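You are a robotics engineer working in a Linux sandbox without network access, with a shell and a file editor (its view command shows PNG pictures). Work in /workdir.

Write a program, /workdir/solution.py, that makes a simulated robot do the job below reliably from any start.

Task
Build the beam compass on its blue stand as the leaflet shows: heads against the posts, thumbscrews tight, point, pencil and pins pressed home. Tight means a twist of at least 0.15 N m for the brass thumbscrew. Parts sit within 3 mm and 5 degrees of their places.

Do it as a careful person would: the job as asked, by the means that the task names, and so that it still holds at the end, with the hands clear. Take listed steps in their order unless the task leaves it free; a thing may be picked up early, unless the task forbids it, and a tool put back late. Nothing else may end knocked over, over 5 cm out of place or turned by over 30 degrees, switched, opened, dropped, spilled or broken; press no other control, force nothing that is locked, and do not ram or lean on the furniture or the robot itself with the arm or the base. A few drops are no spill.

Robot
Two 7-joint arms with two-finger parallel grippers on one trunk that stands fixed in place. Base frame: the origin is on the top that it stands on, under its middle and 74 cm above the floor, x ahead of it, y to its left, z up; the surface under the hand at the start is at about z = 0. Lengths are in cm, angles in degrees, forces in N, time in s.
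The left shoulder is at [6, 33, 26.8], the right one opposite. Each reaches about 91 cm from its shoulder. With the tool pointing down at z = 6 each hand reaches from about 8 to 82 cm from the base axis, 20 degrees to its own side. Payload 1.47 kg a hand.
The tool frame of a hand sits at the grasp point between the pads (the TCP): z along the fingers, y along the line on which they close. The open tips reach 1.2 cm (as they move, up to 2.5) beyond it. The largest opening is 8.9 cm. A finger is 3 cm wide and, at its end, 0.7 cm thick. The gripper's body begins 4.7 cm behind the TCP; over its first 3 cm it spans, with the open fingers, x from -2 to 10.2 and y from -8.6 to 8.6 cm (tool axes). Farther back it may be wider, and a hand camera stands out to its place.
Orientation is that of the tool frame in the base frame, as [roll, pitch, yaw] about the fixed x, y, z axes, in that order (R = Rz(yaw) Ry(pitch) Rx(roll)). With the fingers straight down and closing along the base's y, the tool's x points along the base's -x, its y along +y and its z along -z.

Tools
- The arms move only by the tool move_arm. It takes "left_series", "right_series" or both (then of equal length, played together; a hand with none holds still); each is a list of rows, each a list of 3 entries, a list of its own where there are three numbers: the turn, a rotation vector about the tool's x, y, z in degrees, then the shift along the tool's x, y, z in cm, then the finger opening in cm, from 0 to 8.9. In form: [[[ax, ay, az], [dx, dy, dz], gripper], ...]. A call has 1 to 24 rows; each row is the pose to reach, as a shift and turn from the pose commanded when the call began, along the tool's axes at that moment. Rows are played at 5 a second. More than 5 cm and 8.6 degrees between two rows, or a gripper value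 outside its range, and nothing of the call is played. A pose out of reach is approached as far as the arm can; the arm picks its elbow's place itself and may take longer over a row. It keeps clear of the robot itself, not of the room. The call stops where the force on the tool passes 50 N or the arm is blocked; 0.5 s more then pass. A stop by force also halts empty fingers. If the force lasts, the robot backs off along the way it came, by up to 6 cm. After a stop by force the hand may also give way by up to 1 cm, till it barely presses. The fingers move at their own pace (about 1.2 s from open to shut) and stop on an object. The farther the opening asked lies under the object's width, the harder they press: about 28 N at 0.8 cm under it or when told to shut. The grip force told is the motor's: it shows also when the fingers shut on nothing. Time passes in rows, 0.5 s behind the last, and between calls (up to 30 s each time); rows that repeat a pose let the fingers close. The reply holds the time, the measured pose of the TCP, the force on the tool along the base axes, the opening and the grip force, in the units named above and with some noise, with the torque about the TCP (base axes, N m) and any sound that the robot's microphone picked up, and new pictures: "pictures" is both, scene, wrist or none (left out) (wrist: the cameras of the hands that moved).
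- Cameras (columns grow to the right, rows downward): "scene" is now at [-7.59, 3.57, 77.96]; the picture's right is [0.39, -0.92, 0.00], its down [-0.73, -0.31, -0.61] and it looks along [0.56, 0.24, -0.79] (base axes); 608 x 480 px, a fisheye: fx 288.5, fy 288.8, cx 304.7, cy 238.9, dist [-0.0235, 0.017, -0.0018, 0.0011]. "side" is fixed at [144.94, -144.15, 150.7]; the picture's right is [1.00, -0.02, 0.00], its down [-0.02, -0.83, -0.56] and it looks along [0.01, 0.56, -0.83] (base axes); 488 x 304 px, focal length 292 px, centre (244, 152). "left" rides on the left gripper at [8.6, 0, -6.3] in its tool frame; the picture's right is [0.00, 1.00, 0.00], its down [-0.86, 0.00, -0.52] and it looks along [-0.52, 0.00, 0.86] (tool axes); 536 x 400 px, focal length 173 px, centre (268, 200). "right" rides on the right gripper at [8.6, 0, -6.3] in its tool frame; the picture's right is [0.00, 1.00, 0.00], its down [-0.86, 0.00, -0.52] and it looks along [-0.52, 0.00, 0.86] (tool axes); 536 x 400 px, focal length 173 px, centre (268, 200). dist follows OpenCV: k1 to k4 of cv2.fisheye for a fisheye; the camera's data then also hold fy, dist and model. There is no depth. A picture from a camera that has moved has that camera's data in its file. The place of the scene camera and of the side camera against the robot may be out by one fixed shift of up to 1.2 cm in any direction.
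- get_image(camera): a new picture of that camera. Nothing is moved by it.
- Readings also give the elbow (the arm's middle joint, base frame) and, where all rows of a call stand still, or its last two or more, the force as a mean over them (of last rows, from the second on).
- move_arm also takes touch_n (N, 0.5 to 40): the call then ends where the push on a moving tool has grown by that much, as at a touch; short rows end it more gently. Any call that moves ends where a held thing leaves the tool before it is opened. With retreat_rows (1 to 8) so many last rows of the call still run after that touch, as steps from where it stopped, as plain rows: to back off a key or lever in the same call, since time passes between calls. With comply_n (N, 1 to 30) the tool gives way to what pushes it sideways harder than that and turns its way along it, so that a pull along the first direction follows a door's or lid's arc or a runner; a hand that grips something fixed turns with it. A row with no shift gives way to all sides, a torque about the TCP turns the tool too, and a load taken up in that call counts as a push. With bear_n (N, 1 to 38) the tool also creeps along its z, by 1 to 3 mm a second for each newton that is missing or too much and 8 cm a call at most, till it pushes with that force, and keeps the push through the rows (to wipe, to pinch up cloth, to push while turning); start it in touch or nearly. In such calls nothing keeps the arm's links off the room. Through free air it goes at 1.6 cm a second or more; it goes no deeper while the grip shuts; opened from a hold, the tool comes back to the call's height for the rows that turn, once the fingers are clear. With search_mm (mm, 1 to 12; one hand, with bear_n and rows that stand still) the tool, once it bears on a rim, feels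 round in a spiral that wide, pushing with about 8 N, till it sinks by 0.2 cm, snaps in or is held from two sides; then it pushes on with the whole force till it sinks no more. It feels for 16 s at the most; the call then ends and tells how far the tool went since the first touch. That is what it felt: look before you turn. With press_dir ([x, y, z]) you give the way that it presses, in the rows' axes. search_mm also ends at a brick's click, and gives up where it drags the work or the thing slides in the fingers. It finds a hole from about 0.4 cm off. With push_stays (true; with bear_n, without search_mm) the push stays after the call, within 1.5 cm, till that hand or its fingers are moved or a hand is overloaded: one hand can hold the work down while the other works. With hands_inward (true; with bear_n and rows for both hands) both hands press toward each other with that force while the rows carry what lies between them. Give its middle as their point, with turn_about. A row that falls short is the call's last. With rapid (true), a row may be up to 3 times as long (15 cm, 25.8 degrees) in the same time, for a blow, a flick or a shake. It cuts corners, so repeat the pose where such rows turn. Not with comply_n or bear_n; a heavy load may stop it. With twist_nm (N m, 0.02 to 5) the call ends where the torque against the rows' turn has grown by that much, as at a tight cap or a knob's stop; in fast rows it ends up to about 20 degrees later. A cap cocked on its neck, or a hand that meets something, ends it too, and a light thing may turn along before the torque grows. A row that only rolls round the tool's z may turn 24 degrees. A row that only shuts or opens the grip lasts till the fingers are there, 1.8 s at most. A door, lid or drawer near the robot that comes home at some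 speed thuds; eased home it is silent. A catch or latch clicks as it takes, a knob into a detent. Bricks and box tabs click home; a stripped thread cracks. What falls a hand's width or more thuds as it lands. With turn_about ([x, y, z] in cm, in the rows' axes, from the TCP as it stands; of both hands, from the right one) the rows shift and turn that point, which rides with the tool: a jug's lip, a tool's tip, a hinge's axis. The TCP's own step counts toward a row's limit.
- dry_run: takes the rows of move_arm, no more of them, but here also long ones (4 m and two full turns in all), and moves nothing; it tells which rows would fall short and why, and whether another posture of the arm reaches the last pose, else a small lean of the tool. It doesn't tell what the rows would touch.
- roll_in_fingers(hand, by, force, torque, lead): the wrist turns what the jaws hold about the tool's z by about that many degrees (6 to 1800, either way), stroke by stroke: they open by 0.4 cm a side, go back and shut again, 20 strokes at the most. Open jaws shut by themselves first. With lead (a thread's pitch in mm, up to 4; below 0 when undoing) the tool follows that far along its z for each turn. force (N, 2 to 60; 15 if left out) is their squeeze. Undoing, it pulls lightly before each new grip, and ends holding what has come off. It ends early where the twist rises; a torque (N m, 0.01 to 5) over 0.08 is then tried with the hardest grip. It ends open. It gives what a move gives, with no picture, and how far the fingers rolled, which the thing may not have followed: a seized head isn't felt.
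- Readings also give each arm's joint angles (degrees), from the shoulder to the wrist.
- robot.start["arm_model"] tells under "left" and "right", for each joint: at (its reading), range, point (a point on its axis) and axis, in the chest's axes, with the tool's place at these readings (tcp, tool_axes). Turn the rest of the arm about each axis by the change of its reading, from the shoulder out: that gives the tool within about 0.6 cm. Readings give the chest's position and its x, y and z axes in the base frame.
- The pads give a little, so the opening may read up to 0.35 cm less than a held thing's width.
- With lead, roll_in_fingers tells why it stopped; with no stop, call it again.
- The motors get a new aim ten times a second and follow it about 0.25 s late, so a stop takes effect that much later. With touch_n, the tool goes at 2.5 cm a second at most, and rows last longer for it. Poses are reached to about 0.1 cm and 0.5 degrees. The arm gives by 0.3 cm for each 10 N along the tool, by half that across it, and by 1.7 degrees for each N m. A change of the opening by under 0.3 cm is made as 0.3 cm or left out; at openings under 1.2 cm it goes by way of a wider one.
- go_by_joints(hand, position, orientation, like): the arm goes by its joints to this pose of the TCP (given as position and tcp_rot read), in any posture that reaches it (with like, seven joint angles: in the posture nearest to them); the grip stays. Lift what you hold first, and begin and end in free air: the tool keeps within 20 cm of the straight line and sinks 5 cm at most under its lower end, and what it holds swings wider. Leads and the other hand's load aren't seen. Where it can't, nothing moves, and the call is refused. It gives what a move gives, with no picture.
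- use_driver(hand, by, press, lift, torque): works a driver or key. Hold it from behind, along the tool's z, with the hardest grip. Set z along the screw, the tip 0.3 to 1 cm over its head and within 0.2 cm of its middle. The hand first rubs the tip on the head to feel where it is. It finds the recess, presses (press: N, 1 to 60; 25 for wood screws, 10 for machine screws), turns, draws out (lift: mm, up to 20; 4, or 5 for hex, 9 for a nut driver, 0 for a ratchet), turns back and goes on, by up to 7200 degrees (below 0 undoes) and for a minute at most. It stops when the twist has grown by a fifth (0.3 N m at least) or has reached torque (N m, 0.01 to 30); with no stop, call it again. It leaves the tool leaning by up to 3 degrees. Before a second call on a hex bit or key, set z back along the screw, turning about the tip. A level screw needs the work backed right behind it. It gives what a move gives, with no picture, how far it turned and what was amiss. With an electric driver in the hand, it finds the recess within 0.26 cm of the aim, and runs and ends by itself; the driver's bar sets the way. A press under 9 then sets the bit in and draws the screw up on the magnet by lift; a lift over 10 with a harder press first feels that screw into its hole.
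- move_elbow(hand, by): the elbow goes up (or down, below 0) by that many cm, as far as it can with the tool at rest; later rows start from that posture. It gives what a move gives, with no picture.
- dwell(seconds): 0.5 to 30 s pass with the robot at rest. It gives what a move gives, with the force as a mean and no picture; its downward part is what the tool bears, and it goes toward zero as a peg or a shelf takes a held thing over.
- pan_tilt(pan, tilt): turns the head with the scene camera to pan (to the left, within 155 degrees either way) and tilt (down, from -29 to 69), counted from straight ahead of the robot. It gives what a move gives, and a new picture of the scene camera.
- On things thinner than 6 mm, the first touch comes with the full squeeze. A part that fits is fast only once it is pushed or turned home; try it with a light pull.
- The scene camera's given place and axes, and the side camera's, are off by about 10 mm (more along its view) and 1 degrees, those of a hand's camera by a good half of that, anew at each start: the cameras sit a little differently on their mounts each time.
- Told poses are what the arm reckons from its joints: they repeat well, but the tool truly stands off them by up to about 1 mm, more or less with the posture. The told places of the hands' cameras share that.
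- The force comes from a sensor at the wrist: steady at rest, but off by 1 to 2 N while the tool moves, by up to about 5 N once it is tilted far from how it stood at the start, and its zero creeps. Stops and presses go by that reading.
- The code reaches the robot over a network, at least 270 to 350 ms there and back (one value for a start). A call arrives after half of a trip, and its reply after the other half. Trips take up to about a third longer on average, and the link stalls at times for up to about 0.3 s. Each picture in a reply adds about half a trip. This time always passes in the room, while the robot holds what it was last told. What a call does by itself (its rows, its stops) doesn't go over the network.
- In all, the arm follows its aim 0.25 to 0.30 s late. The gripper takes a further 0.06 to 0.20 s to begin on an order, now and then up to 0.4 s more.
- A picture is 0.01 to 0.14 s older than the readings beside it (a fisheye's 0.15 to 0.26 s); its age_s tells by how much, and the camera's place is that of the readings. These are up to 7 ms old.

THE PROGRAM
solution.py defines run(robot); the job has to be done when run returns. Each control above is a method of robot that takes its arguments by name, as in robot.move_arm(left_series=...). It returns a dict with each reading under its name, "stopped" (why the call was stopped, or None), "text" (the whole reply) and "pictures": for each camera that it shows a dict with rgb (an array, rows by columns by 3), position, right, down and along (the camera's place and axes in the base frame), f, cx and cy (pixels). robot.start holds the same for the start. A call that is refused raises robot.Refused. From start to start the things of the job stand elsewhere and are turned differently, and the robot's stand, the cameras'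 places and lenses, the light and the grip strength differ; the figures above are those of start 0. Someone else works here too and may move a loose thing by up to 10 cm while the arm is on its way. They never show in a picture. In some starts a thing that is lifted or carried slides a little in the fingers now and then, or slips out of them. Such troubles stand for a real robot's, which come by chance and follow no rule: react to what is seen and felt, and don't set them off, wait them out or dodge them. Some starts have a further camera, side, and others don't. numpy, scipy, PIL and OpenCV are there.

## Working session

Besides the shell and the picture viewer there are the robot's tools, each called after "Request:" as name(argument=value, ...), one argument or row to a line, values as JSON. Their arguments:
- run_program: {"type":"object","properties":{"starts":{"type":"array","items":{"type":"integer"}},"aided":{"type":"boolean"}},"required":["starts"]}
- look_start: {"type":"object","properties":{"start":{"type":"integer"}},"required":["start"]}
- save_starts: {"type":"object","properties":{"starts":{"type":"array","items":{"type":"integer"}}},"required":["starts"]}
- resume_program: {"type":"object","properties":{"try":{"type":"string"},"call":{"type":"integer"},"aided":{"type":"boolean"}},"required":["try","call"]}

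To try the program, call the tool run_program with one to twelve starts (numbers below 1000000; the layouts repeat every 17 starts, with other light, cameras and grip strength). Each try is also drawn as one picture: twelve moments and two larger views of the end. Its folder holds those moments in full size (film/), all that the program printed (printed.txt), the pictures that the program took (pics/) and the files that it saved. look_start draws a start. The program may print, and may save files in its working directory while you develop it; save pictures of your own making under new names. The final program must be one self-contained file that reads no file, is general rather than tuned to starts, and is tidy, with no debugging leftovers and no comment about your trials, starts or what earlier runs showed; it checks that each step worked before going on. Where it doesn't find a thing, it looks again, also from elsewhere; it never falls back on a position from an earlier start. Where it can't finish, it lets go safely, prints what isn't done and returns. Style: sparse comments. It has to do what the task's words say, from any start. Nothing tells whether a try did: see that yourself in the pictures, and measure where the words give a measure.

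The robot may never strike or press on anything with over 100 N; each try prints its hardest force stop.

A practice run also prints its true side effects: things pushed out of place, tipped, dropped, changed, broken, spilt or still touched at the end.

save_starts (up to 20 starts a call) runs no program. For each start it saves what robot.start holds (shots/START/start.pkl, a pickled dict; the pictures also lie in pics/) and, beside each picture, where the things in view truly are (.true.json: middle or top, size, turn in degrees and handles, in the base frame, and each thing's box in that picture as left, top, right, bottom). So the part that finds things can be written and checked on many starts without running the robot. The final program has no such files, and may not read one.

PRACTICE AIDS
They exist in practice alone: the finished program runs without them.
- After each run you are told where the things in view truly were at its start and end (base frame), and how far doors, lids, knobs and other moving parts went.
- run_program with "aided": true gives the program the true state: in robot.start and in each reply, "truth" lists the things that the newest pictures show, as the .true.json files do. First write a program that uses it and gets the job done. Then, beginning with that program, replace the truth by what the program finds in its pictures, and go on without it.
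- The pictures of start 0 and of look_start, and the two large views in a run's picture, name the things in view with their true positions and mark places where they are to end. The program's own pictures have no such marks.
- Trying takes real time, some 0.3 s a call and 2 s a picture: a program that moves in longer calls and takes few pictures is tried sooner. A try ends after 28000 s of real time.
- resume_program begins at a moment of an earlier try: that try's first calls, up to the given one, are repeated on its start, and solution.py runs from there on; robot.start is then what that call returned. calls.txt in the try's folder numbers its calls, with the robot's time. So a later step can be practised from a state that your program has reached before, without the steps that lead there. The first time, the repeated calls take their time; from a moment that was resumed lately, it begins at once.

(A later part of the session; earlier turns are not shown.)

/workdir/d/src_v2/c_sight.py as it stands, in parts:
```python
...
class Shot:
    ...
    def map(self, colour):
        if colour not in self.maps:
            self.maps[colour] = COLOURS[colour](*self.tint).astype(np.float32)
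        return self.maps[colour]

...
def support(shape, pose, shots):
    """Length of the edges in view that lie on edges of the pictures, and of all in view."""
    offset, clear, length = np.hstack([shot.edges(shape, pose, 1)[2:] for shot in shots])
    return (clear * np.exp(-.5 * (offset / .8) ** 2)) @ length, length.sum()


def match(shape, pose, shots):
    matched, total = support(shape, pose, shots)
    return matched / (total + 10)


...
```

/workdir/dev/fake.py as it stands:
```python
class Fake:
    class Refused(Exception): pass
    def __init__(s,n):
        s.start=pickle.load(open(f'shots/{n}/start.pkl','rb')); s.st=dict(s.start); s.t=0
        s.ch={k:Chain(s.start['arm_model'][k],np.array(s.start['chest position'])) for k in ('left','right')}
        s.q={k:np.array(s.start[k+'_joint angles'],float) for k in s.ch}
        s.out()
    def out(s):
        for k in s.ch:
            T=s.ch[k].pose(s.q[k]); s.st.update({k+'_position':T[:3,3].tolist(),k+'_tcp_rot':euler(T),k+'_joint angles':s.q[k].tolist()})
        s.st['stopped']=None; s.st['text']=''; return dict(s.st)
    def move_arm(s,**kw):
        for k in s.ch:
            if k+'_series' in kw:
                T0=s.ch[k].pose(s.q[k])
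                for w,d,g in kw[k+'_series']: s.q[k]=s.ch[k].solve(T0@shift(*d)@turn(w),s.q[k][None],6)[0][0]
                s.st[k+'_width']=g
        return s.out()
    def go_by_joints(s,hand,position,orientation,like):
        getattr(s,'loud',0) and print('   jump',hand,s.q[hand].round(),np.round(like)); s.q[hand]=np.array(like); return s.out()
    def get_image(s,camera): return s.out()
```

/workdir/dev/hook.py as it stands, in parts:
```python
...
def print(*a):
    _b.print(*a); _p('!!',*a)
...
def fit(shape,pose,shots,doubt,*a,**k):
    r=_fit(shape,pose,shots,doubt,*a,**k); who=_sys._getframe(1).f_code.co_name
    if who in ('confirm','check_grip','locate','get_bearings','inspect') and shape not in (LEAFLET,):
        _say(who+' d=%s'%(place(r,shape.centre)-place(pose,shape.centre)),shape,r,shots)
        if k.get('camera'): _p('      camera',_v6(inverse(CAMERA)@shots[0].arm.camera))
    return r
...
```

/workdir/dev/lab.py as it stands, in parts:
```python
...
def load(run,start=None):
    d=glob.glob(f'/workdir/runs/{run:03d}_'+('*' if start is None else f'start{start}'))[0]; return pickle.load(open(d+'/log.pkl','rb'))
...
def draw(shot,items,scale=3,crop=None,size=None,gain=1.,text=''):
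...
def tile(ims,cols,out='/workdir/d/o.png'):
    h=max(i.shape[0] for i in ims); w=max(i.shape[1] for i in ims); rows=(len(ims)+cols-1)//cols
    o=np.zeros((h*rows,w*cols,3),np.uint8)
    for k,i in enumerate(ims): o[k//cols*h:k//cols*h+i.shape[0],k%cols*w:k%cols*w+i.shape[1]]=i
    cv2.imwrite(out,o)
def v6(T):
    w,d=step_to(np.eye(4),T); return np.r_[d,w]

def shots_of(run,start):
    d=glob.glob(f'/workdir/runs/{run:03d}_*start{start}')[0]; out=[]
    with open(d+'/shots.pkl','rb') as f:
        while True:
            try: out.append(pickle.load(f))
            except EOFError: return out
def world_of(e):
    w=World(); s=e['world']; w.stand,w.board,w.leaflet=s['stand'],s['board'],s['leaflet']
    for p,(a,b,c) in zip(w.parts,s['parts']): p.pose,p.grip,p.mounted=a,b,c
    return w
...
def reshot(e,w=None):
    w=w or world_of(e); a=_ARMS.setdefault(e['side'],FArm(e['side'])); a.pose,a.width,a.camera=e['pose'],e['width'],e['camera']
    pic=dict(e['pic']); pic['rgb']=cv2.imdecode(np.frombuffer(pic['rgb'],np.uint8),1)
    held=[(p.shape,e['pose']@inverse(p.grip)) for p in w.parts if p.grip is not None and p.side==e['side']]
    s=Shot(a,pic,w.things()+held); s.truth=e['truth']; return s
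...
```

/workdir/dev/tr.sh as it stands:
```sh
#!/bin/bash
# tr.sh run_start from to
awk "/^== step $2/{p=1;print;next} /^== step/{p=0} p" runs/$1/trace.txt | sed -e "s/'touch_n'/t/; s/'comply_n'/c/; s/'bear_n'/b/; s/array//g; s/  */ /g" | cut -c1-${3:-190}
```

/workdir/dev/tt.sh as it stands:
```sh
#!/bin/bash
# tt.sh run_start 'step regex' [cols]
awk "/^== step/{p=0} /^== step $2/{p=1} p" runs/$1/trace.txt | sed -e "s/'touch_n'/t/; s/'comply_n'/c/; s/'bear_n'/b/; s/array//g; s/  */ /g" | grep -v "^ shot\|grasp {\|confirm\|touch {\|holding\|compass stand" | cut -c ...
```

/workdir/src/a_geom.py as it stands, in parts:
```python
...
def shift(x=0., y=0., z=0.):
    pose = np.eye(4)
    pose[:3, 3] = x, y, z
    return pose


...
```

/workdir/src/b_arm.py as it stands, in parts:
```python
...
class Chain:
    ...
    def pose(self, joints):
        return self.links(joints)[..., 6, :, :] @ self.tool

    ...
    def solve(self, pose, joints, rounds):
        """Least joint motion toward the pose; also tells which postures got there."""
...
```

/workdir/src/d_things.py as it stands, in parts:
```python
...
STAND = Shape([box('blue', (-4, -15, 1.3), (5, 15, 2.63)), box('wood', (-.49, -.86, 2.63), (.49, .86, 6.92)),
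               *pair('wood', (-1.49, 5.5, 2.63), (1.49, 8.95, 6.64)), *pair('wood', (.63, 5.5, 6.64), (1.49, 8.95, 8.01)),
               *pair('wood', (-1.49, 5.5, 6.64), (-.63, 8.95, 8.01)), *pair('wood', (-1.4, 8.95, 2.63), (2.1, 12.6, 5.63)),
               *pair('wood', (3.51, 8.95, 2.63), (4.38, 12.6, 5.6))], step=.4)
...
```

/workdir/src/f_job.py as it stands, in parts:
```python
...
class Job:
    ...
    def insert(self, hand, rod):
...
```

```bash
cd /workdir; dev/tt.sh 049_start9 '(slide_head the red|shove)' 170
```

```text
== step shove the beam t=44 cpu 19 real 77
 sight 0.61 0.61 0.57 0.45 beam [ 53.37 1.4 1.63 0.09 -3.82 -168.96] m=0.61 [14, 15] err [-0.04 0.04 0.03] tilt 2
 SHOVE the beam
 l shove {t: 4} off [-0.04 -0. -0.01] at [55.74 2.09 3.67] F [ 0.5 0.1 -0.1] w 0.0 
 l shove {t: 4} off [-0.03 0.03 0. ] at [51.88 1.09 3.68] F [ 0.1 -0.2 0.1] w 0.0 
 sight 0.54 0.54 0.42 0.29 beam [ 50.25 0.73 1.53 120.63 12.96 -120.64] m=0.54 [16, 17] err [-0.03 0.04 0.03] tilt 90
== step slide_head the red head t=969 cpu 132 real 1512
!! the red head: the left arm finds no free way
 CLOSE 1.0 l [ 101.2 -89.4 -100.3 91.2 -19.4 74.8 -95.3] recover>move
 sight 0.54 red [ 58.56 27.5 2.2 -74.59 -65.62 -74.49] m=0.54 [90, 91] err [ 0.09 -0.02 -0.15] tilt 90
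 sight 0.65 0.13 0.09 thumbscrew [ 44.39 37.01 1.17 65.81 -51.24 87.88] m=0.65 [90, 91] err [-0.02 -0.05 0.06] tilt 73
 sight 0.48 0.14 0.10 0.07 pencil [48.51 28.13 1.1 -0.07 1.45 -0.76] m=0.48 [90, 91] err [0.01 0.03 0.17] tilt 2
 sight 0.66 0.26 0.25 0.21 stop pin [ 46.39 39.52 1.5 -115.85 -21.84 -115.4 ] m=0.66 [90, 91] err [ 0.01 0.02 -0.01] tilt 90
 sight 0.59 0.58 0.53 red [ 58.52 27.48 2.38 -74.82 -64.98 -74.53] m=0.59 [92, 93] err [ 0.06 -0.04 0.04] tilt 90
 plan fetch the red head 0.0s cost 1000 None
 plan rearrange the red head 17.8s cost 50 ('pick', ([58.94, 30.61, 3.83]), ([178.96, -59.76, -96.62]), 'put z', ([-0.35, 0.35, -0.87]), 'x', ([ 0.61, -0.61, -0.5 ]), 'gr
 l lay {t: 3} off [-0.01 0.04 -0.01] at [57.11 28.85 5.3 ] F [ 0.8 0.8 -0.2] w 2.99 
 l lay {t: 3} off [0.04 0.01 0.49] at [57.16 28.82 4.03] F [0.4 0.5 0.7] w 2.99 TOUCH 
 sight 0.67 0.67 red [ 56.08 29.93 0.9 0.12 0.17 -45.31] m=0.67 [96, 97] err [-0.04 0.03 -0. ] tilt 0
 plan fetch the red head 0.9s cost 17 ('pick', ([57.57, 29.63, 3.62]), ([-179.8 , -0.04, 44.69]), 'put z', ([-0., -0., -1.]), 'x', ([-0., 1., -0.]), 'grip', ([1.25, 0.85,
 check_grip d=[ 0.01 -0. -0. ] red [42.03 24. 9.87 -0.03 0.32 0.26] m=0.78 [101] err [0.09 0. 0.06] tilt 0
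 locate d=[ 0.04 -0.12 -0.05] beam [39. 5.16 6.63 0.14 0.05 0.13] m=0.64 [100, 101, 102] err [-0. -0.04 -0.07] tilt 0
 check_grip d=[ 0. -0. -0.] red [38.9 23.92 5.81 -0.15 0.26 0.36] m=0.75 [102] err [-0.04 -0.07 0. ] tilt 0
 l feed {t: 4, c: 1.5} off [ 0. 0.02 -0.01] at [40.19 21.77 8.68] F [0.7 0.7 0.2] w 5.29 
 l feed {t: 4, c: 1.5} off [0.03 2.47 0. ] at [40.21 20.65 8.68] F [0.5 0.5 0.3] w 5.29 TOUCH 
 l feed {b: 4} off [-0. -0.71 -0.02] at [40.21 19.94 8.66] F [0.5 0.5 0.3] w 5.29 
 l feed {t: 4, c: 1.5} off [-0.04 0.09 0.01] at [40.16 16.47 8.66] F [1.3 2. 0.4] w 5.29 
 l feed {t: 4, c: 1.5} off [-0.03 0.38 -0.01] at [40.17 16.46 8.64] F [1.2 1.9 0.1] w 5.29 TOUCH 
 locate d=[-0.01 -0.02 -0.09] red [38.96 15.68 5.86 0.29 0.19 0.41] m=0.69 [103, 104] err [ 0.02 -0.02 -0.04] tilt 1
 gap -0.02 true 0.05
== step shove the right thumbscrew t=1143 cpu 174 real 1826
 sight 0.56 0.56 0.23 0.10 thumbscrew [ 39.58 -31.9 1.13 -32.85 -67.06 -45.19] m=0.56 [105, 106] err [-0.05 -0.02 0.07] tilt 73
 SHOVE the right thumbscrew
 r shove {t: 4} off [ 0.02 -0.01 -0.01] at [ 35.79 -27.51 3.67] F [-0.5 0.1 0.7] w 0.0 
 r shove {t: 4} off [ 0.01 -0.02 0.02] at [ 38.61 -30.34 3.7 ] F [-0.6 0.3 0.7] w 0.0 
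 sight 0.56 0.55 0.24 0.11 thumbscrew [ 42.6 -33.96 1.19 -27.58 -70.88 -36.45] m=0.56 [107, 108] err [0.01 0.01 0.05] tilt 74
== step shove the left thumbscrew t=1152 cpu 177 real 1864
 sight 0.61 0.61 0.11 0.08 thumbscrew [ 44.34 36.98 1.09 64.96 -51.18 87.74] m=0.61 [109, 110] err [-0.09 -0.08 0.01] tilt 73
 SHOVE the left thumbscrew
 l shove {t: 4} off [-0.02 -0.02 0.04] at [46.86 30.67 3.72] F [0.3 0.4 0.6] w 0.0 
 l shove {t: 4} off [-0. -0.01 0.02] at [44.88 34.15 3.7 ] F [0.6 0.6 0.2] w 0.0 
 sight 0.57 0.56 0.17 0.10 thumbscrew [ 41.97 39.05 2.02 89.57 -53.41 93.62] m=0.63 [111, 112] err [-0.06 -0.06 -0.04] tilt 90
== step shove the right pin t=1184 cpu 180 real 1905
 sight 0.59 0.59 0.37 0.34 stop pin [ 46.1 -33.82 1.72 120.59 -14.53 119.56] m=0.59 [113, 114] err [0.06 0.02 0.21] tilt 90
 SHOVE the right pin
 r shove {t: 4} off [-0.01 0.08 -0.02] at [ 46.35 -35.78 3.66] F [-0.5 0.2 0.7] w 0.0 
 r shove {t: 4} off [-1.21 -2.06 0.02] at [ 47.15 -34.45 3.7 ] F [-0.6 0.3 0.8] w 0.0 TOUCH 
!! the right pin: the right arm has taken another posture
 sight 0.62 0.24 0.13 thumbscrew [ 42.61 -33.94 1.15 -27.25 -69.55 -36.66] m=0.62 [116, 117] err [0.03 0.03 0.06] tilt 74
 sight 0.63 0.35 0.29 0.22 steel [ 47.92 -18.41 0.9 0.44 -0.27 0.17] m=0.31 [116, 117] err [-0.7 -0.55 -0.02] tilt 1
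 sight 0.59 0.37 0.34 0.29 stop pin [ 46.69 -32.65 1.48 114.84 -23.32 114.51] m=0.59 [116, 117] err [ 0.09 -0.07 -0.02] tilt 90
 sight 0.61 0.61 0.36 0.35 stop pin [ 46.66 -32.64 1.65 115.23 -23.49 114.01] m=0.61 [118, 119] err [ 0.06 -0.07 0.14] tilt 90
 SHOVE the right pin
 r shove {t: 4} off [ 0.01 -0.05 -0.03] at [ 46.13 -34.2 3.65] F [-0.7 0.3 0.8] w 0.0 
 r shove {t: 4} off [-2.4 -1.43 0.05] at [ 47.19 -33.58 3.73] F [-0.8 0.3 0.9] w 0.0 TOUCH 
 sight 0.59 0.36 0.30 0.26 stop pin [ 48.62 -30.59 1.55 104.03 -38.05 103.7 ] m=0.59 [120, 121] err [-0.04 0.01 0.05] tilt 90
== step shove the left pin t=1218 cpu 194 real 2009
 sight 0.54 0.54 0.25 0.21 stop pin [ 46.31 39.48 1.41 -115.4 -21.28 -116.25] m=0.54 [122, 123] err [-0.07 -0.03 -0.08] tilt 90
 SHOVE the left pin
 l shove {t: 4} off [-0.02 0.05 -0.03] at [46.99 38.06 3.65] F [0.5 0.7 0.7] w 0.0 
 l shove {t: 4} off [-0.6 -2.49 0.03] at [47.44 39.39 3.71] F [0.3 0.5 0.5] w 0.0 TOUCH 
 sight 0.59 0.59 0.28 0.25 stop pin [ 46.48 41.52 1.64 -123.85 -6.32 -124.59] m=0.59 [124, 125] err [ 0.06 -0.06 0.15] tilt 90
```

```bash
cd /workdir; dev/tr.sh 049_start9 'slide_head the dark' 150 | grep "compass stand"; cat > dev/t_mv.py <<'E'
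import sys; sys.path.insert(0,'dev')
from lab import *
def moves(run,start):
    d=glob.glob(f'/workdir/runs/{run:03d}_*start{start}')[0]; out=[]
    with open(d+'/moves.pkl','rb') as f:
        while True:
            try: out.append(pickle.load(f))
            except EOFError: return out
if __name__=='__main__':
  run=int(sys.argv[1])
  for n in map(int,sys.argv[2:]):
    M=moves(run,n); f=Fake(n%17); print('--',n,len(M),'swings',sum(m[1]=='swing' for m in M))
    for side,kind,who,t,q0,want,q1 in M:
        ch=f.ch[side]
        if kind=='swing':
            if np.abs(q1-want).max()>6: print('swing',side[0],'%.0f'%t,who[-60:],q0.round(),want.round(),(q1-want).round())
        else:
            q=q0[None]
            for P in want[:-1]+[ch.pose(q1)]: q,_=ch.solve(P,q,3)
            if np.abs(q1-q[0]).max()>6: print('play',side[0],'%.0f'%t,who[-50:],len(want),q0.round(),q1.round(),(q1-q[0]).round())
E
python3 dev/t_mv.py 49 9 | sed 's/  */ /g' | cut -c1-200
```

```text
 locate d=[ 0. 0.05 -0.02] compass stand [39.01 5. -0.02 -0.09 -0.01 0.05] m=0.48 [57, 58, 59] err [ 0. 0.01 -0.02] tilt 0
 locate d=[-0.02 0.34 -0.02] compass stand [38.99 5.33 -0.02 -0.08 0.01 0.07] m=0.50 [60, 61] err [-0.01 0.24 -0.02] tilt 0
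 locate d=[0.03 0.09 0.04] compass stand [39.01 5.41 0.04 -0.1 0.06 0.06] m=0.49 [64, 65] err [0.02 0.32 0.04] tilt 0
 locate d=[-0.02 0.07 -0.02] compass stand [38.99 5.47 -0.02 -0.15 0.06 0.16] m=0.50 [68, 69] err [-0. 0.29 -0.02] tilt 0
 locate d=[ 0. 0.04 -0.07] compass stand [38.99 5.5 -0.07 -0.16 0.01 0.18] m=0.50 [72, 73] err [-0.01 0.31 -0.07] tilt 0
 locate d=[0.06 0.14 0.02] compass stand [38.97 5.26 0.02 0.13 0.06 0.2 ] m=0.52 [78, 79] err [-0.02 0.05 0.02] tilt 0
-- 9 463 swings 141
swing l 131 seat_beam>fetch>find>close_ups>look>reach [ 79. 16. -50. 127. 47. 38. -83.] [ 76. 1. -61. 143. 55. 34. -108.] [-8. -0. 8. 0. -0. -0. 0.]
swing r 314 seat_beam>fetch>roll>reach [ 74. -61. -53. 129. -45. 96. 35.] [ 57. 22. -55. 99. 65. 78. -18.] [-4. -2. 6. -0. -3. -2. 1.]
swing r 845 slide_head>reach [ 73. -29. -50. 134. -36. 77. 130.] [ 95. -7. -55. 128. -7. 57. 133.] [-8. 1. 8. 0. 1. -0. -1.]
swing r 1095 slide_head>thread>holding>reach [ 78. -66. -53. 129. -48. 100. 39.] [ 96. 3. -53. 125. 3. 53. 132.] [-7. -0. 7. 0. -1. 0. 1.]
swing r 1250 shove>find>close_ups>look>reach [ 53. -4. -54. 143. -6. 40. -17.] [ 73. 1. -70. 140. 1. 40. 72.] [-24. -0. 24. -0. -0. 0. 0.]
swing l 1310 shove>shove>reach [ 51. 0. -57. 140. 1. 40. 63.] [ 54. 0. -61. 139. 1. 41. -22.] [-8. -0. 8. 0. -1. -0. 1.]
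```

```bash
cd /workdir; cat > dev/t_g.py <<'E'
import sys; sys.path.insert(0,'dev')
from lab import *
E=shots_of(49,9); w=world_of(E[60]); shots=[reshot(E[k],w) for k in (60,61)]
st=fit(STAND, w.stand, shots, (.5, .5, .3, .3, .3, 1.5), (6, 4, 3, 2, 1.5, 1, 1)); print(v6(w.stand),v6(st),match(STAND,st,shots))
for y in np.arange(4.8,5.5,.1):
    s2=fit(STAND, shift(39,y,0), shots, (.5, .02, .3, .3, .3, 1.5), (2, 1.5, 1, 1)); print('%.1f'%y,v6(s2),'%.3f'%match(STAND,s2,shots),np.array(support(STAND,s2,shots)))
tile([draw(s,[(STAND,p)],3,size=(300,230),crop=(268,215)) for p in (st,shift(39,5.08,0)) for s in shots],2)
E
python3 dev/t_g.py
```

```text
[39.01  5.    0.    0.    0.    0.05] [38.99  5.33 -0.02 -0.08  0.01  0.07] 0.5030470854186486
4.8 [38.97  4.83  0.07  0.27  0.03  0.16] 0.441 [ 597.41 1346.11]
4.9 [38.97  4.92  0.05  0.2   0.08  0.15] 0.464 [ 626.44 1339.59]
5.0 [38.98  5.03  0.05  0.14  0.08  0.14] 0.503 [ 675.06 1332.39]
5.1 [38.98  5.1   0.    0.06  0.07  0.1 ] 0.510 [ 678.92 1322.49]
5.2 [38.98  5.19 -0.01  0.01  0.07  0.1 ] 0.496 [ 653.99 1309.79]
5.3 [38.99  5.31 -0.   -0.05  0.01  0.08] 0.504 [ 668.37 1315.69]
5.4 [38.99  5.38 -0.04 -0.13  0.02  0.06] 0.498 [ 661.88 1319.89]
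5.5 [38.99  5.47 -0.06 -0.21  0.01  0.05] 0.467 [ 618.63 1315.85]
```

View /workdir/d/o.png

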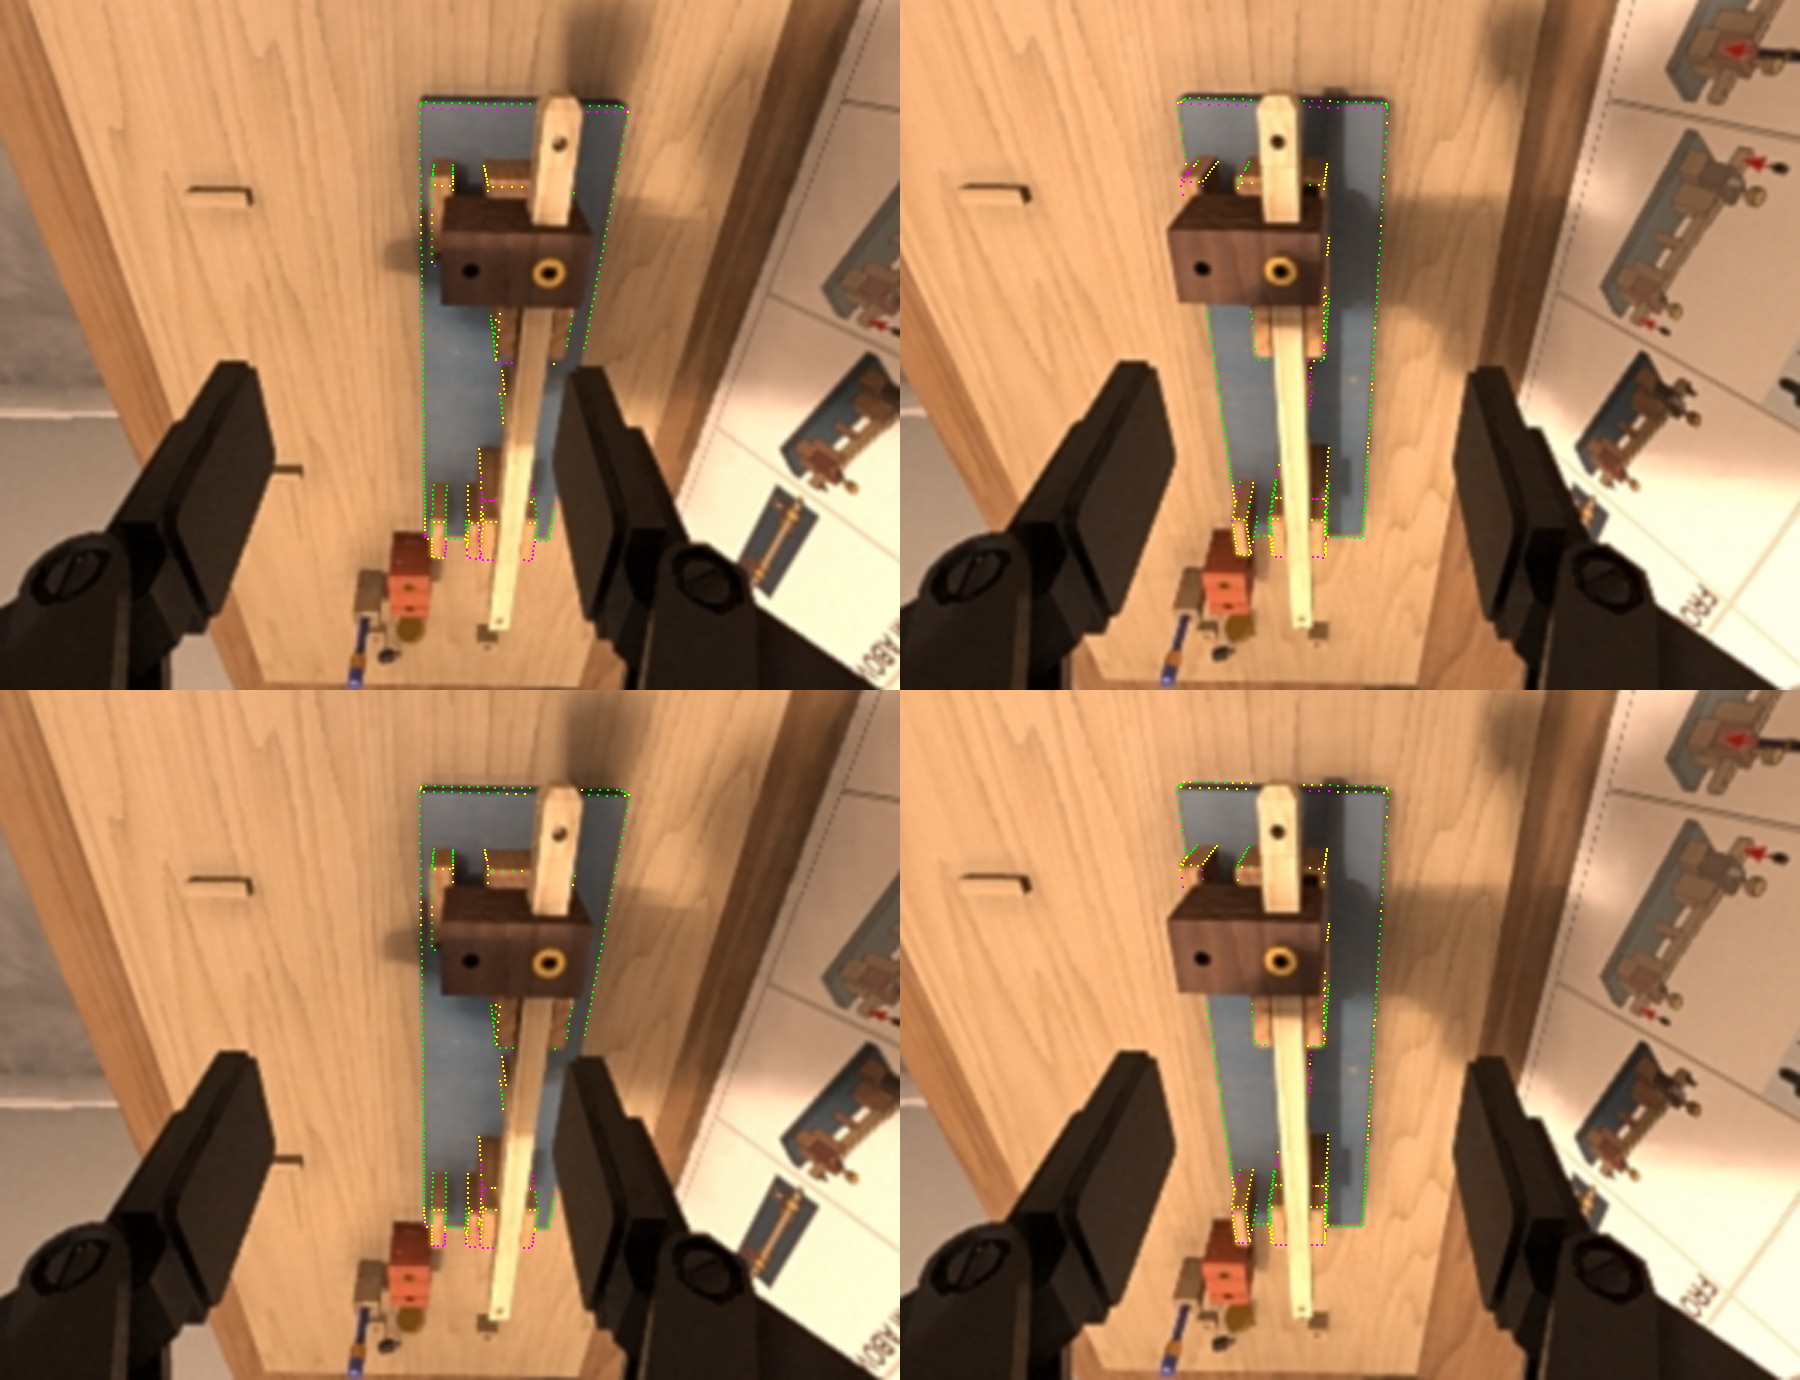

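```bash
cd /workdir; cat > dev/t_err.py <<'E'
import sys,re,glob,collections,numpy as np
D=collections.defaultdict(list)
for run in sys.argv[1:]:
  for f in glob.glob(f'runs/{run}_*/trace.txt'):
    tag=step=''
    for l in open(f):
        if l.startswith('== step'): step=l.split()[2]+(' pin' if 'pin' in l else '')
        m=re.match(r'\s+shot \d+ (.) t=\d+ (\S+)',l)
        if m: tag=m[2].replace('>glance','').replace('>_shot2','')
        m=re.match(r'\s+(\w+) d=\[.*?\] ([a-z ]+) \[.*err \[(.*?)\]',l)
        if m and m[1]=='locate': D[step,tag,m[2]].append([float(x) for x in m[3].split()])
        m=re.match(r'\s+gap (\S+) true (\S+)',l)
        if m: D[step,tag,'GAP'].append([float(m[1])-float(m[2])]*3)
np.set_printoptions(precision=2,suppress=True)
for k in sorted(D):
    a=np.array(D[k]); print(k,len(a),'rms',np.sqrt((a**2).mean(0)),'max',np.abs(a).max(0))
E
python3 dev/t_err.py 032
```

```text
('press', 'press>insert', 'GAP') 8 rms [0.07 0.07 0.07] max [0.11 0.11 0.11]
('press', 'press>insert', 'compass stand') 8 rms [0.08 0.05 0.1 ] max [0.17 0.1  0.21]
('press', 'press>insert', 'dark') 4 rms [0.05 0.06 0.1 ] max [0.09 0.12 0.14]
('press', 'press>insert', 'red') 4 rms [0.1  0.02 0.13] max [0.15 0.03 0.2 ]
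('press', 'press>inspect', 'GAP') 16 rms [0.16 0.16 0.16] max [0.31 0.31 0.31]
('press', 'press>inspect', 'compass stand') 16 rms [0.05 0.16 0.07] max [0.12 0.33 0.13]
('press', 'press>inspect', 'dark') 8 rms [0.06 0.09 0.08] max [0.1  0.16 0.16]
('press', 'press>inspect', 'red') 8 rms [0.05 0.06 0.13] max [0.1  0.11 0.18]
('press pin', 'press>insert', 'beam') 8 rms [0.04 0.03 0.04] max [0.08 0.04 0.08]
('press pin', 'press>insert', 'compass stand') 8 rms [0.07 0.03 0.1 ] max [0.16 0.07 0.15]
('press pin', 'press>inspect', 'beam') 16 rms [0.07 0.07 0.07] max [0.12 0.12 0.15]
('press pin', 'press>inspect', 'compass stand') 16 rms [0.05 0.04 0.08] max [0.09 0.09 0.21]
('seat_beam', 'seat_beam', 'beam') 12 rms [0.06 0.12 0.08] max [0.12 0.27 0.18]
('seat_beam', 'seat_beam', 'compass stand') 24 rms [0.04 0.07 0.09] max [0.11 0.14 0.19]
('slide_head', 'slide_head', 'beam') 20 rms [0.07 0.08 0.12] max [0.15 0.14 0.21]
('slide_head', 'slide_head', 'compass stand') 20 rms [0.06 0.04 0.09] max [0.13 0.08 0.16]
('slide_head', 'slide_head>close_gap', 'GAP') 120 rms [0.05 0.05 0.05] max [0.11 0.11 0.11]
('slide_head', 'slide_head>close_gap', 'compass stand') 120 rms [0.04 0.04 0.06] max [0.12 0.11 0.17]
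('slide_head', 'slide_head>close_gap', 'dark') 72 rms [0.04 0.05 0.1 ] max [0.08 0.12 0.22]
('slide_head', 'slide_head>close_gap', 'red') 48 rms [0.04 0.03 0.07] max [0.08 0.1  0.22]
('tighten', 'tighten>insert', 'GAP') 10 rms [0.04 0.04 0.04] max [0.09 0.09 0.09]
('tighten', 'tighten>insert', 'compass stand') 10 rms [0.06 0.07 0.07] max [0.1  0.12 0.16]
('tighten', 'tighten>insert', 'dark') 6 rms [0.03 0.05 0.03] max [0.07 0.08 0.06]
('tighten', 'tighten>insert', 'red') 4 rms [0.04 0.09 0.05] max [0.07 0.15 0.07]
('tighten', 'tighten>inspect', 'GAP') 20 rms [0.07 0.07 0.07] max [0.15 0.15 0.15]
('tighten', 'tighten>inspect', 'compass stand') 20 rms [0.06 0.04 0.09] max [0.13 0.09 0.23]
('tighten', 'tighten>inspect', 'dark') 12 rms [0.06 0.04 0.1 ] max [0.12 0.09 0.14]
('tighten', 'tighten>inspect', 'red') 8 rms [0.07 0.04 0.13] max [0.12 0.07 0.21]
```

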